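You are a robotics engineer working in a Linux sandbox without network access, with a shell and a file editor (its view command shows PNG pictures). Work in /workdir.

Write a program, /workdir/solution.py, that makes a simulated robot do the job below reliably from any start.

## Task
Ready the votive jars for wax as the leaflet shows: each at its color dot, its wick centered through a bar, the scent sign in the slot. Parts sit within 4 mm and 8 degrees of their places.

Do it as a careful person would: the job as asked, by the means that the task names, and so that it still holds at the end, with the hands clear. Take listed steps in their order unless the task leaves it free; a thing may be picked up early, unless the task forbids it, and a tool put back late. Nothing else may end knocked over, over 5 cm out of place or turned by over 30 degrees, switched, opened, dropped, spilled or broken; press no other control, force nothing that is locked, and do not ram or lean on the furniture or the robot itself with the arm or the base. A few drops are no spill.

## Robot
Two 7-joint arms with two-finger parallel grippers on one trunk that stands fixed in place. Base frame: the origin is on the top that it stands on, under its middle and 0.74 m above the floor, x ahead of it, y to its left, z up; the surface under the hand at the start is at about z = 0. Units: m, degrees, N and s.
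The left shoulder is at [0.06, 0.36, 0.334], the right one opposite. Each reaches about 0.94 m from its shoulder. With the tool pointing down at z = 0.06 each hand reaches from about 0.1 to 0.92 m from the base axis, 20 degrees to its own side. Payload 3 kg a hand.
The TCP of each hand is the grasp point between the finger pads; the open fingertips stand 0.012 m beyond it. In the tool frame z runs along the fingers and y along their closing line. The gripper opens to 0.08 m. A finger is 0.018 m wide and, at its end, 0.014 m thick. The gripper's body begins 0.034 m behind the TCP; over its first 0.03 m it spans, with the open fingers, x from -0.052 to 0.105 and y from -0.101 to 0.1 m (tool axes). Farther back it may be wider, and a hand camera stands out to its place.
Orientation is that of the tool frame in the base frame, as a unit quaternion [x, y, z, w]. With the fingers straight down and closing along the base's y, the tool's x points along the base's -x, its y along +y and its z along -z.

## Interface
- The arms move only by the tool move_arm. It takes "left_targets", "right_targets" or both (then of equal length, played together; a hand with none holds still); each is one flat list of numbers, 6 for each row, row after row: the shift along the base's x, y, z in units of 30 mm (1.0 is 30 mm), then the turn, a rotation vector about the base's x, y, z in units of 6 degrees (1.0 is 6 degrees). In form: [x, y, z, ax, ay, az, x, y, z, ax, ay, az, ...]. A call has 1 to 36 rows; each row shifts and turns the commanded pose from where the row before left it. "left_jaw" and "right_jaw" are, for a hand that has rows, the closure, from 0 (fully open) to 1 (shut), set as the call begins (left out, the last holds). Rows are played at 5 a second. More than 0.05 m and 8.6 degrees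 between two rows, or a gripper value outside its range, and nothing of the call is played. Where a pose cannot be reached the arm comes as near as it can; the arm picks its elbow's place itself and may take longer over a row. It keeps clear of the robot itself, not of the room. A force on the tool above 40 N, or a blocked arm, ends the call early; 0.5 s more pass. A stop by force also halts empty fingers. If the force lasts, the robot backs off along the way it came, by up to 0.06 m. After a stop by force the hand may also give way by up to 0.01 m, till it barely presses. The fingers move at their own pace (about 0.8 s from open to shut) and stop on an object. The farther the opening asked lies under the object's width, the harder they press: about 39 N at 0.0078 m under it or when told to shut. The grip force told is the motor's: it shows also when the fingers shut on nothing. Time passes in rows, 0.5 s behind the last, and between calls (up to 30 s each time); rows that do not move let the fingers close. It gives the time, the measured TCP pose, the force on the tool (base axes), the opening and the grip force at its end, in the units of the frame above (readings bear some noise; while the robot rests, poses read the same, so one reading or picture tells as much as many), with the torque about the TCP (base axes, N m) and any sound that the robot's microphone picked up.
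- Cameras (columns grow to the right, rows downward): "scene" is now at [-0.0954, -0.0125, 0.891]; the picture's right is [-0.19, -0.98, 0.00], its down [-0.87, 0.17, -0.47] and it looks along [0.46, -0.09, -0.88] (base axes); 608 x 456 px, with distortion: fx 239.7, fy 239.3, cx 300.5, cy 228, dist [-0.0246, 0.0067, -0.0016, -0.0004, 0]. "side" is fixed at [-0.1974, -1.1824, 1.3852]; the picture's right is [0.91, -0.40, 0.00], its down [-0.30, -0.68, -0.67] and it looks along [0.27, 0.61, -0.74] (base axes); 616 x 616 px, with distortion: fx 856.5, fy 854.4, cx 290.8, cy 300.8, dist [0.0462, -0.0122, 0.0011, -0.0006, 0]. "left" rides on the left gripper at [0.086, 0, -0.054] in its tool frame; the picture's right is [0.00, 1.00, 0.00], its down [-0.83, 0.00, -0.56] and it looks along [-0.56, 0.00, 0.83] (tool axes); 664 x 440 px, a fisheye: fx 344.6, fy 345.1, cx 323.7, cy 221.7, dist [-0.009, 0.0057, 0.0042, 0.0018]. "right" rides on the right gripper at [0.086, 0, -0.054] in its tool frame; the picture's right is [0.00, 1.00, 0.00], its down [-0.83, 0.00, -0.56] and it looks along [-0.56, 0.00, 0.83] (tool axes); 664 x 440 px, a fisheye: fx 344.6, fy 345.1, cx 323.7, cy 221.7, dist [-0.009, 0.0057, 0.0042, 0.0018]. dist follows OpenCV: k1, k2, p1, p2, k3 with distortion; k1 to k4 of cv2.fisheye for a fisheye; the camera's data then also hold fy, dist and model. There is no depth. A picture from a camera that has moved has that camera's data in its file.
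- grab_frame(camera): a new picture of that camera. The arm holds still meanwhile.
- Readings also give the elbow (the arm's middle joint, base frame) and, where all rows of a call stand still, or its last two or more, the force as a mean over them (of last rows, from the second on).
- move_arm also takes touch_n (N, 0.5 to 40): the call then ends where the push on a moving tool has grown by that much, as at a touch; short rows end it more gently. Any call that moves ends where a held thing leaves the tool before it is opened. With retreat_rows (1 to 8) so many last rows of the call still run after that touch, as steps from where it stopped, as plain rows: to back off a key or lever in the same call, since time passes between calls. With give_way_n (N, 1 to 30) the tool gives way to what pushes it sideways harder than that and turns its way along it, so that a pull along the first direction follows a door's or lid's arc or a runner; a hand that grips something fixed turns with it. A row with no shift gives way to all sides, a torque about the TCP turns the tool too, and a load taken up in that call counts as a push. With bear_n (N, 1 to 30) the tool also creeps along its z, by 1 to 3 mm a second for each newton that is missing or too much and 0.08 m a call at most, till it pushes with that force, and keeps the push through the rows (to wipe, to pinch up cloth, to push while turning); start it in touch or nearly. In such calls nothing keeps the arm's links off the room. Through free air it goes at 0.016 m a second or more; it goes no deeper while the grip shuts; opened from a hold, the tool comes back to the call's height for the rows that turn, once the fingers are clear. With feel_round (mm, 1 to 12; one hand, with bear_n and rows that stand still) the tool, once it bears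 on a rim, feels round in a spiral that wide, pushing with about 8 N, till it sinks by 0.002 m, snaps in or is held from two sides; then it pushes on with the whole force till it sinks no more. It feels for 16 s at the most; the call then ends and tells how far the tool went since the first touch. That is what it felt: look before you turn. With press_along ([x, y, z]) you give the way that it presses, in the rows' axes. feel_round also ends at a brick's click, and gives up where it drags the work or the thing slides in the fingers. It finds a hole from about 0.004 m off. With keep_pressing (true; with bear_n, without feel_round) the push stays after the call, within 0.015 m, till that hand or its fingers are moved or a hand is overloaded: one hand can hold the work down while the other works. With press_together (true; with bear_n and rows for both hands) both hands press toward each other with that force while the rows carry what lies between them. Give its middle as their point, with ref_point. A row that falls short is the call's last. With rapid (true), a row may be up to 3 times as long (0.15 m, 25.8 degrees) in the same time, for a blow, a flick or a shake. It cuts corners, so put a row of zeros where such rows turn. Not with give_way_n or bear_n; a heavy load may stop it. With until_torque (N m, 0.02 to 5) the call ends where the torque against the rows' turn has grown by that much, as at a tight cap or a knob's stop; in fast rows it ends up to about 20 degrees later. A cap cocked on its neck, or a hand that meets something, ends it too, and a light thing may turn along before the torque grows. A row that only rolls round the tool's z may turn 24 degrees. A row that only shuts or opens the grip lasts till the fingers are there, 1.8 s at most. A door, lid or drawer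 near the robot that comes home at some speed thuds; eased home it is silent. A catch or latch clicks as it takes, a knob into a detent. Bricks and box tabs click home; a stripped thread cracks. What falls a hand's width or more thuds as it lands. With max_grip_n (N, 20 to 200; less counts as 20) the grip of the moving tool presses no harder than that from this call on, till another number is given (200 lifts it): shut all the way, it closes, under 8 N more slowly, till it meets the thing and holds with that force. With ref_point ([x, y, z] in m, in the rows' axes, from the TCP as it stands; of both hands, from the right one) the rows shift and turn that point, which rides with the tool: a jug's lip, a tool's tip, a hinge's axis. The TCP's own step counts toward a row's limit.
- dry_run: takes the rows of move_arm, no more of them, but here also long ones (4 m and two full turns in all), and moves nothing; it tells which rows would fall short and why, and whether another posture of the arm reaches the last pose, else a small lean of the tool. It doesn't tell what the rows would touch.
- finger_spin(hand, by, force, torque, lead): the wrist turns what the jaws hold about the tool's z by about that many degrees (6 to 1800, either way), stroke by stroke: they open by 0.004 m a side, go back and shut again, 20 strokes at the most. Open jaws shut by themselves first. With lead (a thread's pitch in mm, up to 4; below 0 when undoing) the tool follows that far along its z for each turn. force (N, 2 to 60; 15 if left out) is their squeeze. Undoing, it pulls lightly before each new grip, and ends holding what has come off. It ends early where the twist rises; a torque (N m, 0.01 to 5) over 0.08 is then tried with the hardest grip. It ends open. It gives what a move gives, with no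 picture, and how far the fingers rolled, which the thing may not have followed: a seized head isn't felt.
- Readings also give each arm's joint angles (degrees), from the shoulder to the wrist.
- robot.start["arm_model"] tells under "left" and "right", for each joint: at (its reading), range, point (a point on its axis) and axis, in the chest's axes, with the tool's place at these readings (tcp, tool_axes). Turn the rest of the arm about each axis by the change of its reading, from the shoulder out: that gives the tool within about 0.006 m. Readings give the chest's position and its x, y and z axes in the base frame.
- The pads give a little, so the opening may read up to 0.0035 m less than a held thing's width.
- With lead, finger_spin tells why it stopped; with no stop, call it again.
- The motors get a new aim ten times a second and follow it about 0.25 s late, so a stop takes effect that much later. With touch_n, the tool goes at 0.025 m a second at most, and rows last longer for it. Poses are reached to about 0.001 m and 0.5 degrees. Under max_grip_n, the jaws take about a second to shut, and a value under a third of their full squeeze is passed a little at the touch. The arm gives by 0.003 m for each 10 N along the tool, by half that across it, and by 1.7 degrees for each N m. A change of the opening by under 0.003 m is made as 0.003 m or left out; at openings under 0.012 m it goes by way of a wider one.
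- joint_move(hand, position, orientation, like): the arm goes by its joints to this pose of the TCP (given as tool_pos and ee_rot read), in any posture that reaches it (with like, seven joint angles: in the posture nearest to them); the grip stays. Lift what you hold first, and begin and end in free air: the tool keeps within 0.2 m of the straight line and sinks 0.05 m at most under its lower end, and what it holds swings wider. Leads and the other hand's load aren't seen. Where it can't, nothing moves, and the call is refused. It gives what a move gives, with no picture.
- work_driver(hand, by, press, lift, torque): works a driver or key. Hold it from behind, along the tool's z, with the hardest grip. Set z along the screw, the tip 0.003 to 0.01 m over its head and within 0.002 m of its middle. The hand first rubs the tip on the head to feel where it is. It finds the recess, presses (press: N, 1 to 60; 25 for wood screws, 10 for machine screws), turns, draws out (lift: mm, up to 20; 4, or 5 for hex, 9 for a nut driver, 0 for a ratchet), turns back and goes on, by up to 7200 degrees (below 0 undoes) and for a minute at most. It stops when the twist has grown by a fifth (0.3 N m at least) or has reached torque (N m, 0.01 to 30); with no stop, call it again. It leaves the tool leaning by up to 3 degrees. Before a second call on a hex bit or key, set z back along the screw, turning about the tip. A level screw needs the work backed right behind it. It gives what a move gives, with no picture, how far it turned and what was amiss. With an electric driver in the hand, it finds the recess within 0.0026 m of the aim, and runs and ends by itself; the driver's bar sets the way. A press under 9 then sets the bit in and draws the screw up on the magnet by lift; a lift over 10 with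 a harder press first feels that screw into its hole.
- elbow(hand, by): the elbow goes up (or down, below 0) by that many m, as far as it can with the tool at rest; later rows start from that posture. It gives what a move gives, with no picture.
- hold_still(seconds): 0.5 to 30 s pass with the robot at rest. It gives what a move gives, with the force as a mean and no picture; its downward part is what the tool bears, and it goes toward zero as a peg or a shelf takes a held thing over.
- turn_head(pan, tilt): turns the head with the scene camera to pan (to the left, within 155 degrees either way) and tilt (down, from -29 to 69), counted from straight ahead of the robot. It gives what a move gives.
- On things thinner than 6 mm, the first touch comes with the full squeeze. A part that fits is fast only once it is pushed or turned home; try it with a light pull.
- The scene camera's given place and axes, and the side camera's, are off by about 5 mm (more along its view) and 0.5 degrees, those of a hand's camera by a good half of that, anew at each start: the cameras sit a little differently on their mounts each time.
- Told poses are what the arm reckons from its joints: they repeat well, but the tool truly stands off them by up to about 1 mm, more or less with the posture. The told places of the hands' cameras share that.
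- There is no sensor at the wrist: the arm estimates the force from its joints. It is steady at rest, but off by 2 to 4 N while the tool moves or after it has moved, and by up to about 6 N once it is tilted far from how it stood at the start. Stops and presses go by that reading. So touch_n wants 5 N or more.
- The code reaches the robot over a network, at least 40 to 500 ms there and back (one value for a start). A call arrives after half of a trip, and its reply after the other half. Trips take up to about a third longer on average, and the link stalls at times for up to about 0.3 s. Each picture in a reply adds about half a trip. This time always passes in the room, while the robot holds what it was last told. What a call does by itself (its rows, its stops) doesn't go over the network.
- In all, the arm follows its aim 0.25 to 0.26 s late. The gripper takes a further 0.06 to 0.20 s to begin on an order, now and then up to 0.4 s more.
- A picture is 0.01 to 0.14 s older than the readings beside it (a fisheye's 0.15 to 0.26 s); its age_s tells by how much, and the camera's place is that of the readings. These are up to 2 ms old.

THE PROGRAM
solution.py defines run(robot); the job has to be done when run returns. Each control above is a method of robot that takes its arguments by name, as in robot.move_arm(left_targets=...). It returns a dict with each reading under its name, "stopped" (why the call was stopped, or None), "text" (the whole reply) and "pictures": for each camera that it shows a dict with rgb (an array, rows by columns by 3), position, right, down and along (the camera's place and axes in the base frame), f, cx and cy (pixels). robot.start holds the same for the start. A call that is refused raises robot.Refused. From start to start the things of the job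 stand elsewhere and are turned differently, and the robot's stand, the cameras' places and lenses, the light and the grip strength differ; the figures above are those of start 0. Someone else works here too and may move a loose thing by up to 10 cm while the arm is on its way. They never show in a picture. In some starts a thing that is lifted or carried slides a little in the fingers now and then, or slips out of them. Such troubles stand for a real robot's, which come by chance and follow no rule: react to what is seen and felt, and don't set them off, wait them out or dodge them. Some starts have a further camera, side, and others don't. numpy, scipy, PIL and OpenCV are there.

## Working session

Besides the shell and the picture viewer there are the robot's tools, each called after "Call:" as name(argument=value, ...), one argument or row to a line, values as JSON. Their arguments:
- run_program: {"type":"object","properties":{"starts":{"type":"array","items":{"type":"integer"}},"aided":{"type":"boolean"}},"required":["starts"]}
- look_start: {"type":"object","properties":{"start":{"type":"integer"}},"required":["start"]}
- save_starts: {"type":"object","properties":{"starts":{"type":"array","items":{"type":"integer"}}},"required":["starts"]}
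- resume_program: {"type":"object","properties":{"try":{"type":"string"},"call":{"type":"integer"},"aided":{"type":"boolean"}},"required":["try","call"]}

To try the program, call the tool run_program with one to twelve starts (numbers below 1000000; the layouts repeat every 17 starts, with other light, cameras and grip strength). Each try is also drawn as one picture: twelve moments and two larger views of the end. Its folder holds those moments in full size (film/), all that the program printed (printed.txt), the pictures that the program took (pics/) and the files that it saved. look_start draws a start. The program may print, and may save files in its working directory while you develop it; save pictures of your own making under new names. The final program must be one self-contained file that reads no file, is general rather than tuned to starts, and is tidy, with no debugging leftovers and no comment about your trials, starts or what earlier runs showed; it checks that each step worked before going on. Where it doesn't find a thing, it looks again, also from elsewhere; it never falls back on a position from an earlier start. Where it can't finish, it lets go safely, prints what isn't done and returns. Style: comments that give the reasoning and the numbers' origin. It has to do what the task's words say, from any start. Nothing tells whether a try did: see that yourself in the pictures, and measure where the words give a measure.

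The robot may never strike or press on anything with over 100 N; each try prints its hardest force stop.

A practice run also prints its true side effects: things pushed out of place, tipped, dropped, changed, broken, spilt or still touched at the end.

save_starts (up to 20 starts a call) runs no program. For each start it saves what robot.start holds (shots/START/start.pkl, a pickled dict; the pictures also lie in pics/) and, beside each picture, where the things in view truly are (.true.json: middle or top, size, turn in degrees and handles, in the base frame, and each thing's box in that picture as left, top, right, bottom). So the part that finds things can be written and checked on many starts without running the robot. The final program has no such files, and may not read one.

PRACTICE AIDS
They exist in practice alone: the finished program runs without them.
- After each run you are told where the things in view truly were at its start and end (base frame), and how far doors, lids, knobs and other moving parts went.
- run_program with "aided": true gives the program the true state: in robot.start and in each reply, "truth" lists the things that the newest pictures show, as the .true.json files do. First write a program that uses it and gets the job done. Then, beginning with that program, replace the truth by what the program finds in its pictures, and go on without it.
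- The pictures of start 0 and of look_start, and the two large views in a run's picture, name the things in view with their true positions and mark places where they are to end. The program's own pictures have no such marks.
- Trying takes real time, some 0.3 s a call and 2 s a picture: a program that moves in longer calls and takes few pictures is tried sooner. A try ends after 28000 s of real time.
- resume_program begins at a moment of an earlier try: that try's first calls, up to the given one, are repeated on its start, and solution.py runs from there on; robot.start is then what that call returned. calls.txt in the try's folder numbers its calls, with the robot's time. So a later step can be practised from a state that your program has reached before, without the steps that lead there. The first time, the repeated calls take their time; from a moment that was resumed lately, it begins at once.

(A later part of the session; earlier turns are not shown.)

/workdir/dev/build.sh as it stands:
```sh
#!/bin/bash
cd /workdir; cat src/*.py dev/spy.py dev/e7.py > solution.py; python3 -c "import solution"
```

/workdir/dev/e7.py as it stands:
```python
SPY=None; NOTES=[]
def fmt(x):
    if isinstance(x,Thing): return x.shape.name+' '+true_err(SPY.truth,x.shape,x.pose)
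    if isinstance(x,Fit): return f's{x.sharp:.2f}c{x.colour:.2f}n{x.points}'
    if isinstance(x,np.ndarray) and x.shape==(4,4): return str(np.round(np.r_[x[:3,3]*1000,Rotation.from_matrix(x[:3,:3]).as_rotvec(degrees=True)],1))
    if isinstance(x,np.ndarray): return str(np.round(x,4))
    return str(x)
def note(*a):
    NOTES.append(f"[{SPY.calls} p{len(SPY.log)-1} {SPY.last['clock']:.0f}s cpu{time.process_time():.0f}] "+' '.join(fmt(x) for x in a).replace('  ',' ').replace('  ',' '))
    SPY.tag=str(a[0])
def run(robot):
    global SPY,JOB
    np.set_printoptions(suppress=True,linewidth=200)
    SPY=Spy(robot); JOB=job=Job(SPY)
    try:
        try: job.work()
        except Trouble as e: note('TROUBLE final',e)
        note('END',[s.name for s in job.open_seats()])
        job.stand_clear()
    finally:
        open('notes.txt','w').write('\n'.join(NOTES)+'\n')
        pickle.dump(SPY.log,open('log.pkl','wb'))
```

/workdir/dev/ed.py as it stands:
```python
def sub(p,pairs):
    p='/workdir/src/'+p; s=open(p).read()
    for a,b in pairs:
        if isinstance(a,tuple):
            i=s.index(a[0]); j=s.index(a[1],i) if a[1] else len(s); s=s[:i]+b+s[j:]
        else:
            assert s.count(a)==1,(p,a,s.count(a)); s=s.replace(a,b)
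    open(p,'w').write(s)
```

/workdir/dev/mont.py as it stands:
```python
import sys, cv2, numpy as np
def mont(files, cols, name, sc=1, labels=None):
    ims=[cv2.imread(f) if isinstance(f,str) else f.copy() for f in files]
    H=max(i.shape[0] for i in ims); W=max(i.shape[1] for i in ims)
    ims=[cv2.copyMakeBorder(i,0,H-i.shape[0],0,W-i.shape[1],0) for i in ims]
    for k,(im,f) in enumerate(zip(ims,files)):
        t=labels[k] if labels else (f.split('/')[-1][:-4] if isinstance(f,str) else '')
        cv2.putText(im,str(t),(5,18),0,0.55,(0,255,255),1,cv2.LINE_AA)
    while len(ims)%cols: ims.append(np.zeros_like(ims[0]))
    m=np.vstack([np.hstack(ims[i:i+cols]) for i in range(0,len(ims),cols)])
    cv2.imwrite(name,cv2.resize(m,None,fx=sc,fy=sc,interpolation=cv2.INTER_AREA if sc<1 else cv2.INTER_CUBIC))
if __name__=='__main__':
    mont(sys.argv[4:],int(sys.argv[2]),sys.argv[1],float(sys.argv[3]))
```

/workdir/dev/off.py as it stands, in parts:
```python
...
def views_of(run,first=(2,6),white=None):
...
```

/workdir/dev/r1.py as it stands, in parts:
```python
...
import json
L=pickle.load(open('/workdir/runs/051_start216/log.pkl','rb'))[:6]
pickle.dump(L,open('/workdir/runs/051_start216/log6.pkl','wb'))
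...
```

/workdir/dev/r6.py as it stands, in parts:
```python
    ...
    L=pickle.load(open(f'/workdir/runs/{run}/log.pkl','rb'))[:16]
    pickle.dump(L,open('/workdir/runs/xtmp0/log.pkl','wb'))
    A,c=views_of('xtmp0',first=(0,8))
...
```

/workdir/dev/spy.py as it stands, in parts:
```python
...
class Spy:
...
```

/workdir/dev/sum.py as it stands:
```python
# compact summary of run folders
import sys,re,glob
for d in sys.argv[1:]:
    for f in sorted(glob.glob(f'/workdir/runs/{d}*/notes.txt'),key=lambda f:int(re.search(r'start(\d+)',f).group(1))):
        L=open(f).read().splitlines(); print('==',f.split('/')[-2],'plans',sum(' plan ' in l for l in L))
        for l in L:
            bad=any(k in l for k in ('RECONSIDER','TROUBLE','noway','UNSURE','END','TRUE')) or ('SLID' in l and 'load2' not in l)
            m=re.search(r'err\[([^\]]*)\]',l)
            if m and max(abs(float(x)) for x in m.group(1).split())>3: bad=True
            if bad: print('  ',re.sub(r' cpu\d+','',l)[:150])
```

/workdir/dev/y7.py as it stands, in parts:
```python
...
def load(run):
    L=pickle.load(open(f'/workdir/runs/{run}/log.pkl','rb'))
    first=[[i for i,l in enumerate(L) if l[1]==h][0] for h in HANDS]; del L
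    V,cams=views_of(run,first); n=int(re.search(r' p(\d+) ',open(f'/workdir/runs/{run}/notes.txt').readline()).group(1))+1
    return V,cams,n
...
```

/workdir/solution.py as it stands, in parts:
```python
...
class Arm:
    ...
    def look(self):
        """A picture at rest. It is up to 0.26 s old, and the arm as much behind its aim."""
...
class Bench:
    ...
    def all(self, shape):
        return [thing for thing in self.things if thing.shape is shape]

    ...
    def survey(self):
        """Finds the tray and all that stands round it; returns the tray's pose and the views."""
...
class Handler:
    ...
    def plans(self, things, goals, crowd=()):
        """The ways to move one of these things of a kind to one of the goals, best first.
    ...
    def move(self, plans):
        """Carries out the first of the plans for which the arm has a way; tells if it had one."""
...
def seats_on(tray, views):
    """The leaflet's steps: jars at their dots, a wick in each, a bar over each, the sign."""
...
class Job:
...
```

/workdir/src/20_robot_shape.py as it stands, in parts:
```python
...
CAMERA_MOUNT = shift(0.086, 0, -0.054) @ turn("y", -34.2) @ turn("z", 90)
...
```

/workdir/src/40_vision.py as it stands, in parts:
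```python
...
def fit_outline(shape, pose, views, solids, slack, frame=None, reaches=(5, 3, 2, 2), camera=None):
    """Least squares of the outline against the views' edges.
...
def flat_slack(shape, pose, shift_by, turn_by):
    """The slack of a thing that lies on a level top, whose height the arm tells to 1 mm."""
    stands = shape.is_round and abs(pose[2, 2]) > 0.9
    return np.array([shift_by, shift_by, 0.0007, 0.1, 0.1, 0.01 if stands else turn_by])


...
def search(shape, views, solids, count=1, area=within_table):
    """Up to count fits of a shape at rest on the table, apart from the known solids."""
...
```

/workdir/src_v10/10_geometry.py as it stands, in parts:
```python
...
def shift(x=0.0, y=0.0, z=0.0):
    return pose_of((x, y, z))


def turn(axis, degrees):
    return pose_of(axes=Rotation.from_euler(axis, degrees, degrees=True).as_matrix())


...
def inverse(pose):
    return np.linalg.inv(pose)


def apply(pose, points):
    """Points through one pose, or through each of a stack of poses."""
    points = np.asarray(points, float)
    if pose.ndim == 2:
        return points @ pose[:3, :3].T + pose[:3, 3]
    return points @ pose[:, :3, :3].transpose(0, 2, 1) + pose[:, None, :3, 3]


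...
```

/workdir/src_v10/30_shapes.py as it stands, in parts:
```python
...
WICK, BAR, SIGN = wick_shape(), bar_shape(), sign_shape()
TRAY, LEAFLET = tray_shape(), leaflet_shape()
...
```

```bash
cd /workdir/dev; bash build.sh; cp -r ../src ../src_v11
```

```text
(no output)
```

Call:
run_program(
  starts=[248,223,224,225,226,227],
  aided=true,
)

```text
start 248: the program ran to its end; ended at 861 s after 522 calls; force stops 0; side effects: none; picture: runs/054_start248/film.png
truly, at the start (base frame, m): amber votive jar middle [0.24, 0.4, 0.031], turned 22.0 degrees; tabbed wick middle [0.23, -0.012, 0.045], turned -125.0 degrees; wick bar middle [0.354, 0.008, 0.009], turned 13.0 degrees; green votive jar middle [0.392, 0.569, 0.031], turned -20.0 degrees; tabbed wick middle [0.13, 0.01, 0.045], turned -63.0 degrees; wick bar middle [0.326, -0.054, 0.007], turned -19.0 degrees; blue votive jar middle [0.199, 0.578, 0.031], turned 115.0 degrees; tabbed wick middle [0.241, -0.153, 0.045], turned -61.0 degrees; wick bar middle [0.444, -0.214, 0.007], turned 19.0 degrees; scent sign middle [0.466, -0.095, 0.038], turned -111.0 degrees; sign block middle [0.466, -0.095, 0.013], turned -111.0 degrees; leaflet middle [0.573, 0.264, 0.133], turned -99.0 degrees; soy wax box middle [0.689, 0.68, 0.07], turned -84.0 degrees; scent oil tin middle [0.699, -0.32, 0.055], turned 0.0 degrees
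truly, at the end (base frame, m): amber votive jar middle [0.349, 0.279, 0.041], turned 27.0 degrees; tabbed wick middle [0.35, 0.18, 0.063], turned -127.0 degrees; wick bar middle [0.35, 0.18, 0.075], turned -180.0 degrees; green votive jar middle [0.349, 0.179, 0.041], turned -65.0 degrees; tabbed wick middle [0.349, 0.279, 0.063], turned -65.0 degrees; wick bar middle [0.35, 0.08, 0.075], turned 180.0 degrees; blue votive jar middle [0.349, 0.08, 0.041], turned 40.0 degrees; tabbed wick middle [0.35, 0.08, 0.063], turned 38.0 degrees; wick bar middle [0.35, 0.28, 0.075], turned 180.0 degrees; scent sign middle [0.407, 0.181, 0.04], turned -90.0 degrees
Trying again, since the left hand ended 166 mm and 11 degrees off its goal (stopped in row 11 (left hand): the held thing left the tool; the commanded pose is now the measured one).

start 223: the program ran to its end; ended at 604 s after 386 calls; force stops 0; side effects: none; picture: runs/054_start223/film.png
truly, at the start (base frame, m): amber votive jar middle [0.186, -0.054, 0.031], turned 157.0 degrees; tabbed wick middle [0.301, -0.397, 0.045], turned -78.0 degrees; wick bar middle [0.387, -0.343, 0.007], turned 148.0 degrees; green votive jar middle [0.314, 0.146, 0.031], turned -28.0 degrees; tabbed wick middle [0.262, -0.275, 0.045], turned -93.0 degrees; wick bar middle [0.384, -0.405, 0.007], turned -8.0 degrees; blue votive jar middle [0.223, 0.276, 0.031], turned 103.0 degrees; tabbed wick middle [0.337, -0.509, 0.045], turned -98.0 degrees; wick bar middle [0.407, -0.526, 0.007], turned 62.0 degrees; scent sign middle [0.509, -0.395, 0.038], turned -96.0 degrees; leaflet middle [0.644, -0.032, 0.133], turned -91.0 degrees; sign block middle [0.509, -0.395, 0.013], turned -96.0 degrees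; scent oil tin middle [0.699, -0.62, 0.055], turned 0.0 degrees
truly, at the end (base frame, m): amber votive jar middle [0.35, -0.02, 0.041], turned 156.0 degrees; tabbed wick middle [0.35, -0.019, 0.063], turned -79.0 degrees; wick bar middle [0.35, -0.02, 0.075], turned -180.0 degrees; green votive jar middle [0.349, -0.12, 0.041], turned -28.0 degrees; tabbed wick middle [0.35, -0.12, 0.063], turned -83.0 degrees; wick bar middle [0.349, -0.12, 0.075], turned 0.0 degrees; blue votive jar middle [0.349, -0.22, 0.041], turned 103.0 degrees; tabbed wick middle [0.349, -0.219, 0.063], turned -82.0 degrees; wick bar middle [0.349, -0.221, 0.075], turned 0.0 degrees; scent sign middle [0.407, -0.119, 0.04], turned -90.0 degrees

start 224: the program ran to its end; ended at 632 s after 407 calls; force stops 0; side effects: none; picture: runs/054_start224/film.png
truly, at the start (base frame, m): amber votive jar middle [0.2, 0.231, 0.031], turned 97.0 degrees; tabbed wick middle [0.266, -0.172, 0.045], turned -83.0 degrees; wick bar middle [0.348, -0.226, 0.007], turned 19.0 degrees; green votive jar middle [0.535, 0.245, 0.031], turned 94.0 degrees; tabbed wick middle [0.21, -0.3, 0.045], turned -118.0 degrees; wick bar middle [0.354, -0.309, 0.007], turned 13.0 degrees; blue votive jar middle [0.438, 0.325, 0.031], turned 43.0 degrees; tabbed wick middle [0.263, -0.235, 0.045], turned -86.0 degrees; wick bar middle [0.467, -0.413, 0.007], turned -9.0 degrees; scent sign middle [0.458, -0.292, 0.038], turned -70.0 degrees; sign block middle [0.458, -0.292, 0.013], turned -70.0 degrees; scent oil tin middle [0.699, -0.52, 0.055], turned 0.0 degrees; leaflet middle [0.625, -0.106, 0.133], turned -96.0 degrees; soy wax box middle [0.689, 0.48, 0.07], turned -84.0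 degrees
truly, at the end (base frame, m): amber votive jar middle [0.35, 0.08, 0.041], turned 97.0 degrees; tabbed wick middle [0.349, 0.079, 0.063], turned -90.0 degrees; wick bar middle [0.35, -0.02, 0.075], turned -180.0 degrees; green votive jar middle [0.349, -0.02, 0.041], turned 94.0 degrees; tabbed wick middle [0.35, -0.021, 0.063], turned -113.0 degrees; wick bar middle [0.35, -0.121, 0.075], turned 0.0 degrees; blue votive jar middle [0.35, -0.12, 0.041], turned 28.0 degrees; tabbed wick middle [0.35, -0.12, 0.063], turned -96.0 degrees; wick bar middle [0.349, 0.08, 0.075], turned 0.0 degrees; scent sign middle [0.407, -0.019, 0.04], turned -90.0 degrees

start 225: the program ran to its end; ended at 772 s after 444 calls; force stops 0; side effects: none; picture: runs/054_start225/film.png
truly, at the start (base frame, m): amber votive jar middle [0.233, 0.163, 0.031], turned -153.0 degrees; tabbed wick middle [0.229, -0.251, 0.045], turned -54.0 degrees; wick bar middle [0.354, -0.253, 0.007], turned -5.0 degrees; green votive jar middle [0.441, 0.281, 0.031], turned -145.0 degrees; tabbed wick middle [0.171, -0.226, 0.045], turned -71.0 degrees; wick bar middle [0.332, -0.348, 0.007], turned 12.0 degrees; blue votive jar middle [0.257, 0.293, 0.031], turned -28.0 degrees; tabbed wick middle [0.331, -0.397, 0.045], turned -124.0 degrees; wick bar middle [0.547, -0.39, 0.007], turned 177.0 degrees; scent sign middle [0.463, -0.292, 0.038], turned -88.0 degrees; leaflet middle [0.595, 0.003, 0.133], turned -98.0 degrees; sign block middle [0.463, -0.292, 0.013], turned -88.0 degrees; scent oil tin middle [0.699, -0.52, 0.055], turned 0.0 degrees; soy wax box middle [0.689, 0.48, 0.07], turned -84.0 degrees
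truly, at the end (base frame, m): amber votive jar middle [0.35, 0.08, 0.041], turned -92.0 degrees; tabbed wick middle [0.35, 0.079, 0.063], turned -57.0 degrees; wick bar middle [0.349, 0.079, 0.075], turned 0.0 degrees; green votive jar middle [0.349, -0.019, 0.041], turned -146.0 degrees; tabbed wick middle [0.35, -0.119, 0.063], turned -83.0 degrees; wick bar middle [0.349, -0.02, 0.075], turned 0.0 degrees; blue votive jar middle [0.349, -0.12, 0.041], turned -13.0 degrees; tabbed wick middle [0.35, -0.02, 0.063], turned -112.0 degrees; wick bar middle [0.35, -0.12, 0.075], turned -180.0 degrees; scent sign middle [0.408, -0.019, 0.04], turned -90.0 degrees
Trying again, since the left hand ended 342 mm and 14 degrees off its goal (stopped in row 4 (left hand): the held thing left the tool; the commanded pose is now the measured one).

start 226: the program ran to its end; ended at 575 s after 415 calls; force stops 0; side effects: none; picture: runs/054_start226/film.png
truly, at the start (base frame, m): amber votive jar middle [0.295, 0.233, 0.031], turned 83.0 degrees; tabbed wick middle [0.186, -0.185, 0.045], turned -123.0 degrees; wick bar middle [0.373, -0.229, 0.007], turned -19.0 degrees; green votive jar middle [0.428, 0.224, 0.031], turned 39.0 degrees; tabbed wick middle [0.248, -0.253, 0.045], turned -62.0 degrees; wick bar middle [0.336, -0.282, 0.007], turned -1.0 degrees; blue votive jar middle [0.105, 0.237, 0.031], turned -134.0 degrees; tabbed wick middle [0.123, -0.241, 0.045], turned -63.0 degrees; wick bar middle [0.345, -0.382, 0.007], turned -170.0 degrees; scent sign middle [0.45, -0.324, 0.038], turned -81.0 degrees; leaflet middle [0.591, -0.086, 0.133], turned -91.0 degrees; scent oil tin middle [0.699, -0.52, 0.055], turned 0.0 degrees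; sign block middle [0.45, -0.324, 0.013], turned -81.0 degrees
truly, at the end (base frame, m): amber votive jar middle [0.35, 0.08, 0.041], turned 127.0 degrees; tabbed wick middle [0.349, 0.08, 0.063], turned -127.0 degrees; wick bar middle [0.349, -0.02, 0.075], turned 0.0 degrees; green votive jar middle [0.349, -0.021, 0.041], turned 39.0 degrees; tabbed wick middle [0.35, -0.12, 0.063], turned -65.0 degrees; wick bar middle [0.35, -0.12, 0.075], turned 0.0 degrees; blue votive jar middle [0.35, -0.119, 0.041], turned 136.0 degrees; tabbed wick middle [0.35, -0.02, 0.063], turned -96.0 degrees; wick bar middle [0.35, 0.08, 0.075], turned -180.0 degrees; scent sign middle [0.408, -0.021, 0.04], turned -90.0 degrees

start 227: the program ran to its end; ended at 551 s after 368 calls; force stops 0; side effects: none; picture: runs/054_start227/film.png
truly, at the start (base frame, m): amber votive jar middle [0.363, 0.299, 0.031], turned 146.0 degrees; tabbed wick middle [0.256, -0.092, 0.045], turned -107.0 degrees; wick bar middle [0.335, -0.117, 0.007], turned -1.0 degrees; green votive jar middle [0.533, 0.392, 0.031], turned 81.0 degrees; tabbed wick middle [0.179, -0.175, 0.045], turned -54.0 degrees; wick bar middle [0.356, -0.174, 0.007], turned 146.0 degrees; blue votive jar middle [0.363, 0.402, 0.031], turned 100.0 degrees; tabbed wick middle [0.311, -0.278, 0.045], turned -62.0 degrees; wick bar middle [0.419, -0.268, 0.007], turned 79.0 degrees; scent sign middle [0.462, -0.134, 0.038], turned -83.0 degrees; leaflet middle [0.612, 0.113, 0.133], turned -87.0 degrees; sign block middle [0.462, -0.134, 0.013], turned -83.0 degrees; scent oil tin middle [0.699, -0.42, 0.055], turned 0.0 degrees; soy wax box middle [0.689, 0.58, 0.07], turned -84.0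 degrees
truly, at the end (base frame, m): amber votive jar middle [0.349, 0.179, 0.041], turned 176.0 degrees; tabbed wick middle [0.35, 0.08, 0.063], turned -108.0 degrees; wick bar middle [0.35, 0.179, 0.075], turned -180.0 degrees; green votive jar middle [0.349, 0.079, 0.041], turned 6.0 degrees; tabbed wick middle [0.349, -0.02, 0.063], turned -53.0 degrees; wick bar middle [0.35, -0.021, 0.075], turned -180.0 degrees; blue votive jar middle [0.349, -0.02, 0.041], turned 70.0 degrees; tabbed wick middle [0.349, 0.18, 0.063], turned -63.0 degrees; wick bar middle [0.35, 0.08, 0.075], turned -180.0 degrees; scent sign middle [0.407, 0.081, 0.04], turned -90.0 degrees
```

```bash
cd /workdir/dev; python3 sum.py 054
```

```text
== 054_start223 plans 10
   [271 p55 443s] TRUE slide wick bar [-0.1 0.8 -2.2] tilt 4 at [ 0.349 -0.221 0.119]
   [271 p55 443s] load bar err[ 0.2 -0.3 0.5] y-0.1 t3/4 s0.96c0.95n46 SLID [-0.2 -0.1 1. 0. -3.5 -0.1] 0.0172
   [384 p78 600s] END []
== 054_start224 plans 10
   [310 p64 484s] load bar err[-0.8 0.8 2. ] y0.2 t1/0 s0.93c0.95n46 SLID [ 0.6 0.3 -2. 0. 0.9 -0.2] 0.0171
   [405 p81 627s] RECONSIDER wick in the green jar 2.0 9
   [405 p81 627s] END []
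== 054_start225 plans 11
   [182 p37 300s] load wick err[-1.3 -0.4 2.4] t1/0 s0.93c0.46n42 SLID [ 3.6 -0.3 -1. -0.1 -1.6 -0. ] 0.0031
   [259 p49 431s] TROUBLE the left hand ended 342 mm and 14 degrees off its goal (stopped in row 4 (left hand): the held thing left the tool; the command
   [282 p53 472s] refit wick err[ 1.3 38.3 -0. ] t0/0 s0.31c0.10n139 GONE
   [419 p83 725s] TRUE slide scent sign [ 0.2 0.3 -2. ] tilt 2 at [ 0.416 -0.019 0.06 ]
   [441 p87 763s] END []
== 054_start226 plans 13
   [134 p25 190s] noway the right arm would fall short of the blue jar
   [137 p25 192s] noway the right arm would fall short of the blue jar
   [226 p43 325s] noway the left arm would fall short of the wick
   [413 p77 570s] END []
== 054_start227 plans 10
   [256 p55 397s] TRUE slide wick bar [2.3 1.2 0.2] tilt 0 at [0.35 0.179 0.12 ]
   [364 p77 545s] END []
== 054_start248 plans 14
   [265 p54 420s] TROUBLE the left hand ended 166 mm and 11 degrees off its goal (stopped in row 11 (left hand): the held thing left the tool; the comman
   [291 p58 452s] refit wick err[-11.5 1.1 3. ] t0/37 s0.21c0.04n101 GONE
   [291 p58 452s] refit bar err[ -2.9 -11. -22. ] y-14.9 t1/180 s0.00c0.00n0 GONE
   [291 p58 452s] refit wick err[-11.5 1.1 3. ] t0/37 s0.21c0.04n101 GONE
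   [306 p61 505s] load bar err[-4. -0.2 1.3] y-0.7 t178/180 s0.89c0.44n38 SLID [ 3.6 0.5 -0.3 -0.1 -2.3 0. ] 0.0175
   [438 p89 737s] load bar err[-0.5 -0.4 0.5] y0.3 t4/4 s1.00c0.94n52 SLID [ 0.2 0.1 -1.4 -0.1 3.6 0.1] 0.0173
   [484 p98 807s] TRUE slide scent sign [ 0.3 3.5 -4.2] tilt 7 at [0.418 0.183 0.058]
   [484 p98 807s] load sign err[-0.7 -4. 3.9] y0.0 t0/7 s0.98c0.59n48 [-0.2 0. 0.3 -0. 0.1 -0.1] 0.0043
   [518 p102 854s] END []
```

```bash
cd /workdir/dev; grep -v "unwind" ../runs/054_start248/notes.txt | awk '/plan sign/{f=1} f' | cut -c1-130 | head -32; cat > r8.py <<'EOF'
from off import *
ims=[]
for run,idx in (('054_start248',(97,98)),('051_start217',(72,73))):
    L=pickle.load(open(f'/workdir/runs/{run}/log.pkl','rb'))
    for i in idx:
        im=L[i][2]['rgb'][60:440,182:482,::-1]; ims.append(cv2.resize(im,None,fx=2,fy=2,interpolation=cv2.INTER_CUBIC))
cv2.imwrite('/workdir/v/m.png',cv2.resize(np.hstack(ims),None,fx=0.75,fy=0.75,interpolation=cv2.INTER_AREA))
EOF
python3 r8.py
```

```text
[464 p94 776s cpu144] plan sign 2.41 right [ 0.4777 -0.0652 0.0717 68.2425 15.286 -0.081 ] -> [0.408 0.1793 0.01 ]
[471 p95 786s cpu144] refit sign err[-0.6 0.4 -0. ] y-0.4 t0/0 s0.98c1.00n42 
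[474 p96 790s cpu144] refit sign err[-0.8 0.3 -0. ] y-0.5 t0/0 s0.90c1.00n52 
[475 p96 793s cpu144] held [-0.5 -0. -0.1 -0. -0.2 0. ] 0.0043
[479 p97 797s cpu144] load sign err[-0.6 -0.2 -0. ] y-0.5 t0/0 s1.00c1.00n48 [-0.1 0.3 0. 0.1 0. 0.1] 0.0043
[484 p98 807s cpu146] TRUE slide scent sign [ 0.3 3.5 -4.2] tilt 7 at [0.418 0.183 0.058]
[484 p98 807s cpu146] load sign err[-0.7 -4. 3.9] y0.0 t0/7 s0.98c0.59n48 [-0.2 0. 0.3 -0. 0.1 -0.1] 0.0043
[484 p98 807s cpu146] tray s1.00c0.75n74 [-0.8 0.5 0.2]
[484 p98 807s cpu146] lean 10 0.3477805618353358 0.010733820622045693
[485 p98 809s cpu146] down [-0.3 0.2 13.6] None [-0.7, -1.1, -0.2]
[486 p98 810s cpu146] down [-0.1 0.2 11.2] None [-1.2, 0.3, 0.2]
[487 p98 812s cpu146] down [0.5 1. 6.9] stopped in row 6 (ri [-1.3, -0.3, 0.6]
[489 p98 814s cpu146] down [ 0.2 0. 15.2] None [-1.8, -1.1, -2.4]
[490 p98 816s cpu146] down [-0.1 0. 10. ] None [-2.1, -0.4, -0.1]
[491 p98 818s cpu146] down [-0. 0.8 6.6] stopped in row 6 (ri [-2.0, 0.0, 0.1]
[493 p98 820s cpu146] down [ 0.4 -0.7 13.8] None [-0.9, -0.9, -1.6]
[494 p98 821s cpu146] down [-0.1 0.2 11.2] None [-1.0, -1.7, -1.0]
[495 p98 823s cpu146] down [0.2 0.8 6.5] stopped in row 6 (ri [-0.9, -1.1, -0.1]
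[497 p98 826s cpu146] down [ 0.4 -0.2 14.7] None [-1.6, -0.7, -2.1]
[498 p98 827s cpu146] down [-0.4 0.8 10.6] None [-2.1, -1.3, -0.4]
[499 p98 829s cpu146] down [0.4 0.1 0.1] None [-1.3, -1.3, 0.7]
[500 p98 830s cpu146] down [-0. -1.9 -0.7] None [-1.7, -5.4, 0.2]
[500 p98 830s cpu146] shortfall 1.9
[501 p98 832s cpu146] down [ 0.2 1.3 11.9] None [-2.2, 1.2, -0.5]
[502 p98 834s cpu146] down [0.1 1.2 6.9] stopped in row 6 (ri [-0.6, -0.7, 0.6]
[506 p99 839s cpu146] tray s1.00c0.80n69 [-0.9 0.3 0.2]
[506 p99 839s cpu146] refit sign err[ 0.3 -0.7 -0. ] y-0.1 t0/0 s1.00c1.00n44 
[510 p100 842s cpu147] tray s0.96c0.73n113 [-0.4 0.6 0.1]
[514 p101 848s cpu147] tray s1.00c0.95n81 [-0.9 0.8 -0. ]
[518 p102 854s cpu147] tray s1.00c0.71n61 [-0.4 -0. 0. ]
[518 p102 854s cpu147] refit amber jar err[ 0.5 -0.2 -0. ] t0/0 s0.82c0.09n119 
[518 p102 854s cpu147] refit green jar err[ 0.7 -0.2 -0. ] t0/0 s0.80c0.39n208 
```

View /workdir/v/m.png

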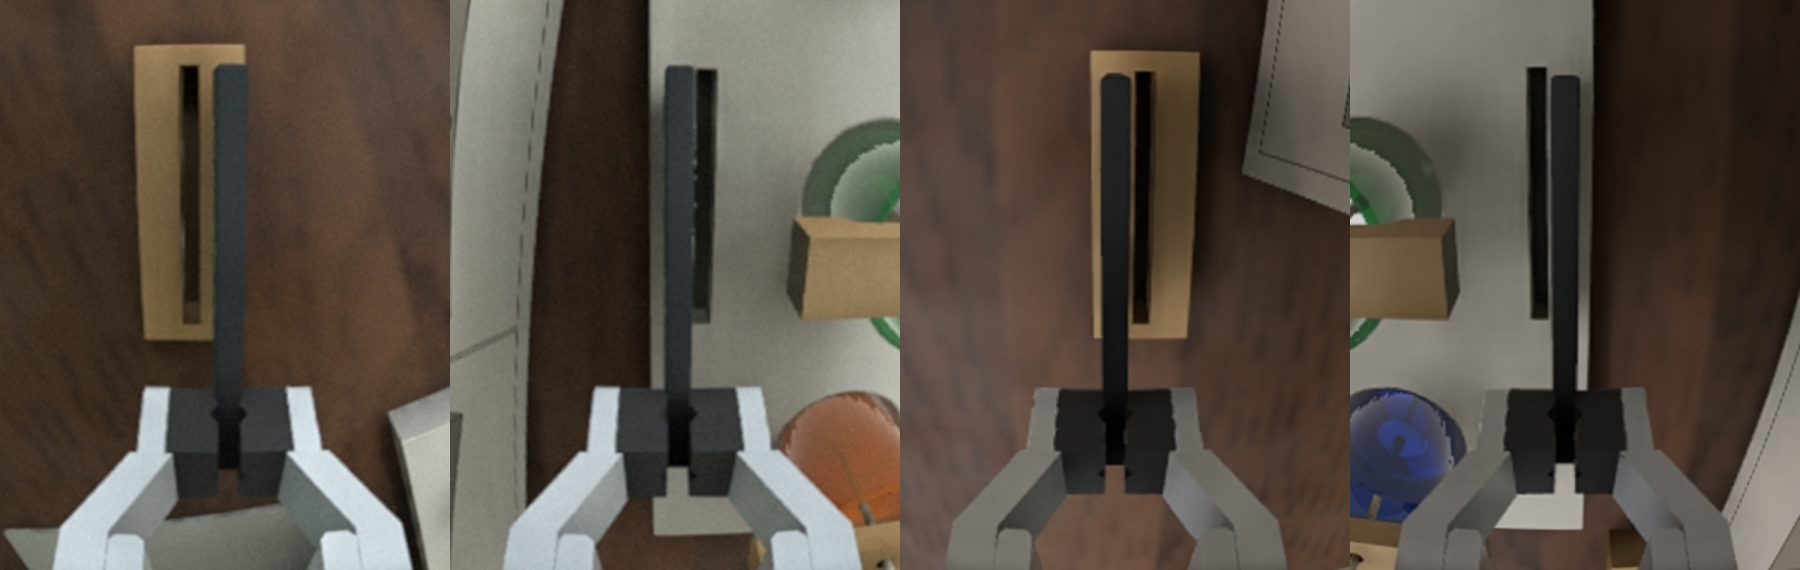

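```bash
cd /workdir/dev; cat > r9.py <<'EOF'
# collect held-sign pictures with camera calibration and the grip at the take
from off import *
import re,os
out=[]
for f in sorted(glob.glob('/workdir/runs/04[6-9]*/notes.txt')+glob.glob('/workdir/runs/05*/notes.txt')):
    run=f.split('/')[-2]
    if '051_start216' in run or run.startswith('047'): continue
    N=open(f).read().splitlines()
    idx=[(int(re.search(r' p(\d+) ',l).group(1)),l) for l in N if '] load sign' in l]
    if not idx: continue
    L=pickle.load(open(f.replace('notes.txt','log.pkl'),'rb'))
    n=0
    while n<8 and L[n][1]=='right': n+=1
    m=n
    while m<n+8 and L[m][1]=='left': m+=1
    first=idx[0][0]
    keep=list(range(m))+[first-1]+[i for i,_ in idx]
    pickle.dump([L[i] for i in keep],open('/workdir/runs/xtmp0/log.pkl','wb')); del L
    A,c=views_of('xtmp0',first=(0,n))
    best=max([fit for v in A[:4] for fit in search(TRAY,[v],[])],key=evidence).pose
    for h,V in (('right',A[:n]),('left',A[n:m])):
        best=fit_outline(TRAY,best,V,[],np.array([.01,.01,1e-5,.05,.05,3]),reaches=(32,20,12,7,4,3,2,2),camera=c[h]).pose
    pre=A[m]; T=[t for t in pre.r['truth'] if t['name']=='scent sign'][0]
    pose=shift(*T['centre'])@turn('z',T['yaw'])@shift(z=-0.03)
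    pose=fit_outline(SIGN,pose,[pre],[],flat_slack(SIGN,pose,0.001,1)).pose
    tool=pre.told@inverse(CAMERA_MOUNT); grip=inverse(tool)@pose
    for v,(i,l) in zip(A[m+1:],idx):
        T=[t for t in v.r['truth'] if t['name']=='scent sign']
        for k in list(v.maps):
            if k!='dark': del v.maps[k]
        out.append((run,i,v,grip,T[0] if T else None,l))
    print(run,len(idx),flush=True) if 0 else None
pickle.dump(out,open('/tmp/signs.pkl','wb')); print(len(out))
EOF
timeout 550 python3 r9.py
```

```text
70
```

```bash
cd /workdir/dev; cat > r10.py <<'EOF'
from off import *
import re
D=pickle.load(open('/tmp/signs.pkl','rb'))
for run,i,v,grip,T,l in D:
    tool=v.told@inverse(CAMERA_MOUNT); exp=tool@grip
    tr=re.search(r't(\d+)/(\d+)',l); 
    d=(np.array(T['centre'])-apply(exp,SIGN.middle))*1000
    res=[]
    for a in (0,-6,6):
        st=tool@turn('y',a)@inverse(tool)@exp
        f=fit_outline(SIGN,st,[v],[],np.array([5e-4,0.001,5e-4,0.5,10,0.5]),tool,reaches=(5,3,2,2))
        rv=Rotation.from_matrix((inverse(tool)@f.pose@inverse(grip))[:3,:3]).as_rotvec(degrees=True)
        res.append(f'{rv[1]:5.1f} s{f.sharp:.2f}')
    g=inverse(grip); cam=(g@CAMERA_MOUNT)[0,3]
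    print(run[4:],i,f'gx{1000*g[0,3]:4.0f} cam{1000*cam:5.0f}',f'true t{tr.group(2)} d{np.round(d,0)}',*res)
EOF
python3 r10.py | awk '{k=$1; c[k]++; if(c[k]<=3) print}'
```

```text
start106 66 gx -31 cam -117 true t0 d[-1. -0.  0.]  -0.3 s1.00  -3.4 s0.81  -0.2 s1.00
start106 67 gx -31 cam -117 true t1 d[-1. -0.  1.]  -0.3 s1.00  -4.1 s0.83   7.5 s0.49
start107 66 gx  32 cam  133 true t0 d[-0.  0. -1.]  -0.6 s0.97  -0.6 s0.97   6.2 s0.85
start107 67 gx  32 cam  133 true t0 d[-0.  0.  1.]  -0.6 s0.97  -0.8 s0.97   6.2 s0.76
start69 72 gx  33 cam  135 true t0 d[0. 0. 0.]  -0.1 s1.00  -0.1 s1.00   2.0 s0.81
start69 73 gx  33 cam  135 true t0 d[0. 0. 0.]   0.2 s1.00   0.1 s1.00   7.1 s0.85
start79 71 gx -33 cam   37 true t1 d[ 1. -0.  0.]   0.6 s1.00   0.6 s1.00   5.8 s1.00
start79 72 gx -33 cam   37 true t0 d[ 1. -0.  0.]   0.6 s1.00   0.5 s1.00   0.6 s1.00
start200 72 gx  33 cam  -36 true t1 d[-0. -0.  0.]  -0.2 s1.00  -0.7 s1.00   5.5 s1.00
start200 73 gx  33 cam  -36 true t1 d[-0. -1. -0.]   1.4 s1.00   0.7 s1.00   2.5 s0.83
start201 72 gx -30 cam -116 true t0 d[ 1. -1.  0.]  -1.6 s1.00  -3.0 s0.84  -1.6 s1.00
start201 73 gx -30 cam -116 true t0 d[ 0. -1.  1.]  -1.6 s1.00  -4.7 s0.83  -1.6 s1.00
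start202 74 gx -33 cam   36 true t1 d[-0.  1.  0.]  -1.0 s0.96  -1.3 s0.98   5.3 s0.65
start202 75 gx -33 cam   36 true t0 d[-1. -0.  1.]  -0.9 s1.00  -1.1 s1.00  15.2 s0.55
start203 72 gx  32 cam  134 true t0 d[-0.  0.  1.]  -0.4 s1.00  -0.1 s1.00   2.5 s0.83
start203 73 gx  32 cam  134 true t1 d[-0.  1.  0.]  -0.1 s0.97  -0.1 s0.97   3.6 s0.74
start204 94 gx -32 cam   37 true t0 d[-0. -0.  2.]  -0.7 s1.00  -0.9 s1.00   5.1 s1.00
start204 95 gx -32 cam   37 true t1 d[-0. -0.  2.]  -0.8 s1.00  -1.1 s1.00  -0.2 s1.00
start205 72 gx  34 cam  135 true t1 d[-1. -1.  1.]  -0.2 s0.98  -3.4 s0.87   6.7 s0.83
start205 73 gx  34 cam  135 true t1 d[-1.  1.  0.]  -0.5 s1.00  -0.5 s1.00   5.5 s0.90
start206 73 gx -32 cam   37 true t0 d[0. 0. 1.]  -1.0 s0.96  -1.4 s0.96   6.2 s0.94
start206 74 gx -32 cam   37 true t3 d[-0.  2. -2.]   0.3 s1.00  -1.3 s1.00   3.4 s0.85
start207 72 gx -30 cam -116 true t0 d[-0. -1.  1.]  -0.0 s1.00   0.0 s0.87   0.0 s0.87
start207 73 gx -30 cam -116 true t0 d[-0. -1.  1.]  -0.0 s0.98  -1.2 s0.97   4.9 s0.71
start210 83 gx -32 cam   37 true t1 d[-0. -1.  1.]  -0.6 s1.00  -0.8 s1.00   5.8 s1.00
start210 84 gx -32 cam   37 true t0 d[ 0.  0. -0.]   5.7 s0.89   2.5 s0.97   5.8 s0.89
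start211 73 gx -32 cam   37 true t0 d[-0.  0.  0.]   6.6 s0.75  -1.4 s0.92   5.4 s0.91
start211 74 gx -32 cam   37 true t1 d[-0.  0.  0.]  -1.6 s0.94  -1.8 s0.97  -1.3 s0.94
start212 78 gx -31 cam   38 true t0 d[ 1. -1.  1.]  -1.4 s0.97  -1.8 s0.97   5.6 s0.89
start212 79 gx -31 cam   38 true t0 d[ 1. -0.  0.]  -0.8 s1.00  -1.3 s1.00  -0.3 s1.00
start213 72 gx  34 cam  135 true t1 d[ 1. -0.  0.]  -1.2 s1.00  -1.3 s1.00   2.3 s0.81
start213 73 gx  34 cam  135 true t0 d[1. 1. 1.]  -1.2 s1.00  -1.3 s1.00   9.7 s0.79
start214 107 gx -32 cam   36 true t2 d[ 1.  0. -1.]  -1.6 s1.00  -2.0 s1.00   6.2 s0.89
start214 108 gx -32 cam   36 true t3 d[ 1.  1. -1.]  -0.8 s1.00  -1.2 s1.00  -0.7 s1.00
start215 72 gx -33 cam   37 true t0 d[1. 0. 0.]  -1.2 s1.00  -1.4 s1.00   4.7 s1.00
start215 73 gx -33 cam   37 true t1 d[ 0.  1. -0.]  -0.6 s0.97  -1.0 s1.00  -0.2 s0.97
start217 72 gx  32 cam  -37 true t1 d[-1. -0.  0.]   0.0 s1.00   0.0 s1.00   5.9 s1.00
start217 73 gx  32 cam  -37 true t4 d[-1. -2. -3.]  -0.3 s1.00  -2.1 s1.00  -1.1 s1.00
start217 74 gx  32 cam  -37 true t4 d[-0. -2. -2.]  -0.4 s0.92  -0.5 s0.92   3.4 s0.78
start218 72 gx -31 cam -117 true t0 d[ 1. -1. -0.]  -0.2 s1.00  -0.2 s1.00  -0.2 s1.00
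start218 73 gx -31 cam -117 true t0 d[-0. -0.  0.]  -0.2 s1.00  -1.0 s1.00   3.8 s0.76
start305 73 gx  34 cam  135 true t0 d[-0.  0.  0.]   0.3 s1.00   0.2 s1.00   7.4 s0.82
start305 74 gx  34 cam  135 true t2 d[-1. -1. -2.]   2.1 s1.00   2.0 s1.00   8.9 s0.79
start305 75 gx  34 cam  135 true t1 d[-1. -1. -1.]   2.1 s1.00   0.2 s0.81   5.1 s0.79
start216 74 gx  31 cam  117 true t1 d[0. 0. 0.]  -0.4 s1.00  -0.4 s1.00   6.4 s0.67
start216 75 gx  31 cam  117 true t1 d[1. 1. 1.]  -0.3 s1.00  -0.3 s1.00   6.3 s0.69
start219 74 gx -33 cam   36 true t0 d[-0.  0.  0.]  -0.1 s1.00  -0.5 s1.00   5.7 s0.97
start219 75 gx -33 cam   36 true t0 d[-0. -0.  1.]   0.3 s1.00  -0.1 s1.00   5.6 s0.86
start220 86 gx  34 cam  135 true t0 d[-0. -0.  0.]  -1.5 s1.00  -1.6 s1.00   2.3 s0.81
start220 87 gx  34 cam  135 true t0 d[-0. -0. -0.]  -1.5 s1.00  -3.7 s0.84   5.9 s0.84
start222 80 gx  33 cam  135 true t0 d[-1.  0.  0.]  -0.6 s0.94  -4.7 s0.81   6.6 s0.79
start222 81 gx  33 cam  135 true t0 d[-0.  0.  0.]  -0.5 s1.00  -5.7 s0.84   6.7 s0.85
start231 76 gx -33 cam   36 true t0 d[-0.  0.  0.]   1.2 s0.96  -0.1 s0.93   5.6 s0.97
start231 77 gx -33 cam   36 true t1 d[-1. -0.  0.]   2.0 s0.98   1.0 s1.00   4.9 s0.89
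start233 73 gx  31 cam  117 true t1 d[ 0.  0. -0.]  -1.0 s1.00   1.5 s0.76   5.6 s0.67
start233 74 gx  31 cam  117 true t0 d[-1.  1. -0.]  -1.0 s1.00  -1.0 s1.00   2.9 s0.73
start223 73 gx -32 cam   38 true t0 d[1. 1. 1.]   0.4 s0.93  -1.1 s0.91   5.8 s0.98
start223 74 gx -32 cam   38 true t0 d[1. 0. 0.]   1.0 s1.00   0.2 s1.00   7.3 s0.56
start224 72 gx -30 cam -117 true t0 d[-0. -1.  0.]  -0.8 s1.00  -0.8 s1.00  -0.8 s1.00
start224 73 gx -30 cam -117 true t0 d[-1. -1.  0.]  -0.9 s1.00  -4.1 s0.84   3.2 s0.77
start225 82 gx -31 cam -117 true t1 d[-0.  0.  0.]  -0.9 s1.00  -4.3 s0.86   4.8 s0.82
start225 83 gx -31 cam -117 true t2 d[ 0.  0. -2.]   1.1 s0.95   1.1 s0.95   7.5 s0.77
start226 72 gx  35 cam  136 true t0 d[ 0. -0.  0.]   0.6 s1.00  -3.1 s0.81   7.0 s0.84
start226 73 gx  35 cam  136 true t0 d[-0. -0. -0.]   0.6 s1.00  -1.7 s0.88   6.6 s0.84
start227 72 gx -32 cam   36 true t0 d[ 1.  0. -0.]  -0.1 s1.00  -0.7 s1.00   5.9 s1.00
start227 73 gx -32 cam   36 true t0 d[ 1.  1. -0.]  -0.0 s1.00  -1.0 s1.00  -0.2 s1.00
start248 97 gx -31 cam   37 true t0 d[-0.  0.  0.]   4.8 s0.98   0.1 s1.00   6.0 s0.96
start248 98 gx -31 cam   37 true t7 d[ 0.  4. -4.]   0.9 s1.00  -0.2 s0.98   5.1 s0.83
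```

```bash
cd /workdir/dev; cat > e13.py <<'EOF'
def run(robot):
    global SPY,JOB
    np.set_printoptions(suppress=True,linewidth=200)
    SPY=Spy(robot); JOB=job=Job(SPY); bench=job.bench; H=job.handler
    try:
        job.seats=[s for s in seats_on(*bench.survey()) if s.shape is SIGN]; job.stage=3
        SIGN.grips=[g for g in SIGN.grips if abs(g.pose[0,3])>0.028 and 0.02<-np.sign(g.pose[0,3])*(g.pose@CAMERA_MOUNT)[0,3]<0.045]
        real=H.see_load; state={}
        def see(arm):
            if 'on' in state: return arm.look(),(0,0)
            r=real(arm); state['on']=1
            trials=[turn('y',s*state['theta'])@arm.grip for s in (-1,1)]
            arm.grip=max(trials,key=lambda g:apply(arm.pose@g,SIGN.middle)[2])
            return r
        H.see_load=see
        for theta in (5,8,11,14):
            state.clear(); state['theta']=theta; c0=SPY.calls
            sign=bench.all(SIGN)[0]
            try: H.move(H.plans([sign],[job.seats[0].pose]))
            except Trouble as e: print('theta',theta,'TROUBLE',e); break
            T=[t for t in SPY.truth if t['name']=='scent sign']
            print('theta',theta,'calls',SPY.calls-c0,'tries',sum('] lean' in n for n in NOTES),[(t['centre'],t['tilt']) for t in T])
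            if not bench.all(SIGN): break
    finally:
        open('notes.txt','w').write('\n'.join(NOTES)+'\n')
EOF
cd ..; cat src/*.py dev/spy.py dev/e13.py > solution.py; python3 -c "import solution"
```

```text
(no output)
```

Call:
run_program(
  starts=[0,5],
  aided=true,
)

```text
start 0: the program crashed; ended at 16 s after 12 calls; force stops 0; side effects: none; picture: runs/055_start0/film.png
truly, at the start (base frame, m): amber votive jar middle [0.437, 0.102, 0.031], turned -127.0 degrees; tabbed wick middle [0.215, -0.281, 0.045], turned -99.0 degrees; wick bar middle [0.391, -0.345, 0.007], turned -16.0 degrees; green votive jar middle [0.487, 0.253, 0.031], turned -95.0 degrees; tabbed wick middle [0.319, -0.404, 0.045], turned -128.0 degrees; wick bar middle [0.471, -0.432, 0.007], turned -48.0 degrees; blue votive jar middle [0.238, 0.131, 0.031], turned -57.0 degrees; tabbed wick middle [0.195, -0.4, 0.006], turned -110.0 degrees; wick bar middle [0.438, -0.507, 0.007], turned 6.0 degrees; scent sign middle [0.548, -0.323, 0.038], turned -95.0 degrees; leaflet middle [0.64, 0.004, 0.133], turned -87.0 degrees; sign block middle [0.548, -0.323, 0.013], turned -95.0 degrees; scent oil tin middle [0.699, -0.62, 0.055], turned 0.0 degrees
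truly, at the end (base frame, m): amber votive jar middle [0.437, 0.102, 0.031], turned -127.0 degrees; tabbed wick middle [0.215, -0.281, 0.045], turned -99.0 degrees; wick bar middle [0.391, -0.345, 0.007], turned -16.0 degrees; green votive jar middle [0.487, 0.253, 0.031], turned -95.0 degrees; tabbed wick middle [0.319, -0.404, 0.045], turned -128.0 degrees; wick bar middle [0.471, -0.432, 0.007], turned -48.0 degrees; blue votive jar middle [0.238, 0.131, 0.031], turned -57.0 degrees; tabbed wick middle [0.195, -0.4, 0.006], turned -110.0 degrees; wick bar middle [0.438, -0.507, 0.007], turned 6.0 degrees; scent sign middle [0.548, -0.323, 0.038], turned -95.0 degrees; leaflet middle [0.64, 0.004, 0.133], turned -87.0 degrees
Traceback (most recent call last):
  File "solution.py", line 2603, in run
    job.seats=[s for s in seats_on(*bench.survey()) if s.shape is SIGN]; job.stage=3
                                    ~~~~~~~~~~~~^^
  File "solution.py", line 1724, in survey
    own = self.overview(arm, offset)
  File "solution.py", line 1608, in overview
    views = [self.look_from(arm, pose) for pose in poses]
             ~~~~~~~~~~~~~~^^^^^^^^^^^
  File "solution.py", line 1598, in look_from
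    arm.travel(shift(z=rise) @ pose, 0.0)
    ~~~~~~~~~~^^^^^^^^^^^^^^^^^^^^^^^^^^^
  File "solution.py", line 1437, in travel
    self.unwind()
    ~~~~~~~~~~~^^
  File "solution.py", line 1384, in unwind
    note('unwind', self.hand, self.angles, round(self.model.winding(self.angles), 2), np.round(like, 1), np.array(self.reading('tool_pos')))
    ^^^^
NameError: name 'note' is not defined. Did you mean: 'None'?

During handling of the above exception, another exception occurred:

Traceback (most recent call last):
  File "solution.py", line 2622, in run
    open('notes.txt','w').write('\n'.join(NOTES)+'\n')
                                          ^^^^^
NameError: name 'NOTES' is not defined

start 5: the program crashed; ended at 43 s after 40 calls; force stops 0; side effects: none; picture: runs/055_start5/film.png
truly, at the start (base frame, m): amber votive jar middle [0.295, 0.233, 0.031], turned 83.0 degrees; tabbed wick middle [0.186, -0.185, 0.045], turned -123.0 degrees; wick bar middle [0.373, -0.229, 0.007], turned -19.0 degrees; green votive jar middle [0.428, 0.224, 0.031], turned 39.0 degrees; tabbed wick middle [0.248, -0.253, 0.045], turned -62.0 degrees; wick bar middle [0.336, -0.282, 0.007], turned -1.0 degrees; blue votive jar middle [0.105, 0.237, 0.031], turned -134.0 degrees; tabbed wick middle [0.123, -0.241, 0.045], turned -63.0 degrees; wick bar middle [0.345, -0.382, 0.007], turned -170.0 degrees; scent sign middle [0.45, -0.324, 0.038], turned -81.0 degrees; scent oil tin middle [0.699, -0.52, 0.055], turned 0.0 degrees; leaflet middle [0.591, -0.086, 0.133], turned -91.0 degrees; sign block middle [0.45, -0.324, 0.013], turned -81.0 degrees
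truly, at the end (base frame, m): amber votive jar middle [0.295, 0.233, 0.031], turned 83.0 degrees; tabbed wick middle [0.186, -0.185, 0.045], turned -123.0 degrees; wick bar middle [0.373, -0.229, 0.007], turned -19.0 degrees; green votive jar middle [0.428, 0.224, 0.031], turned 39.0 degrees; tabbed wick middle [0.248, -0.253, 0.045], turned -62.0 degrees; wick bar middle [0.336, -0.282, 0.007], turned -1.0 degrees; blue votive jar middle [0.105, 0.237, 0.031], turned -134.0 degrees; tabbed wick middle [0.123, -0.241, 0.045], turned -63.0 degrees; wick bar middle [0.345, -0.382, 0.007], turned -170.0 degrees; scent sign middle [0.45, -0.324, 0.038], turned -81.0 degrees; leaflet middle [0.591, -0.086, 0.133], turned -91.0 degrees; sign block middle [0.45, -0.324, 0.013], turned -81.0 degrees
Traceback (most recent call last):
  File "solution.py", line 2603, in run
    job.seats=[s for s in seats_on(*bench.survey()) if s.shape is SIGN]; job.stage=3
                                    ~~~~~~~~~~~~^^
  File "solution.py", line 1730, in survey
    close += self.calibrate(arm, own, offset)[len(own):]
             ~~~~~~~~~~~~~~^^^^^^^^^^^^^^^^^^
  File "solution.py", line 1646, in calibrate
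    note('calibrated', arm.hand, fit, arm.camera.mount_error)
    ^^^^
NameError: name 'note' is not defined. Did you mean: 'None'?

During handling of the above exception, another exception occurred:

Traceback (most recent call last):
  File "solution.py", line 2622, in run
    open('notes.txt','w').write('\n'.join(NOTES)+'\n')
                                          ^^^^^
NameError: name 'NOTES' is not defined
```

```bash
cd /workdir; cat src/*.py dev/spy.py dev/e7.py dev/e13.py > solution.py; python3 -c "import solution"
```

```text
(no output)
```

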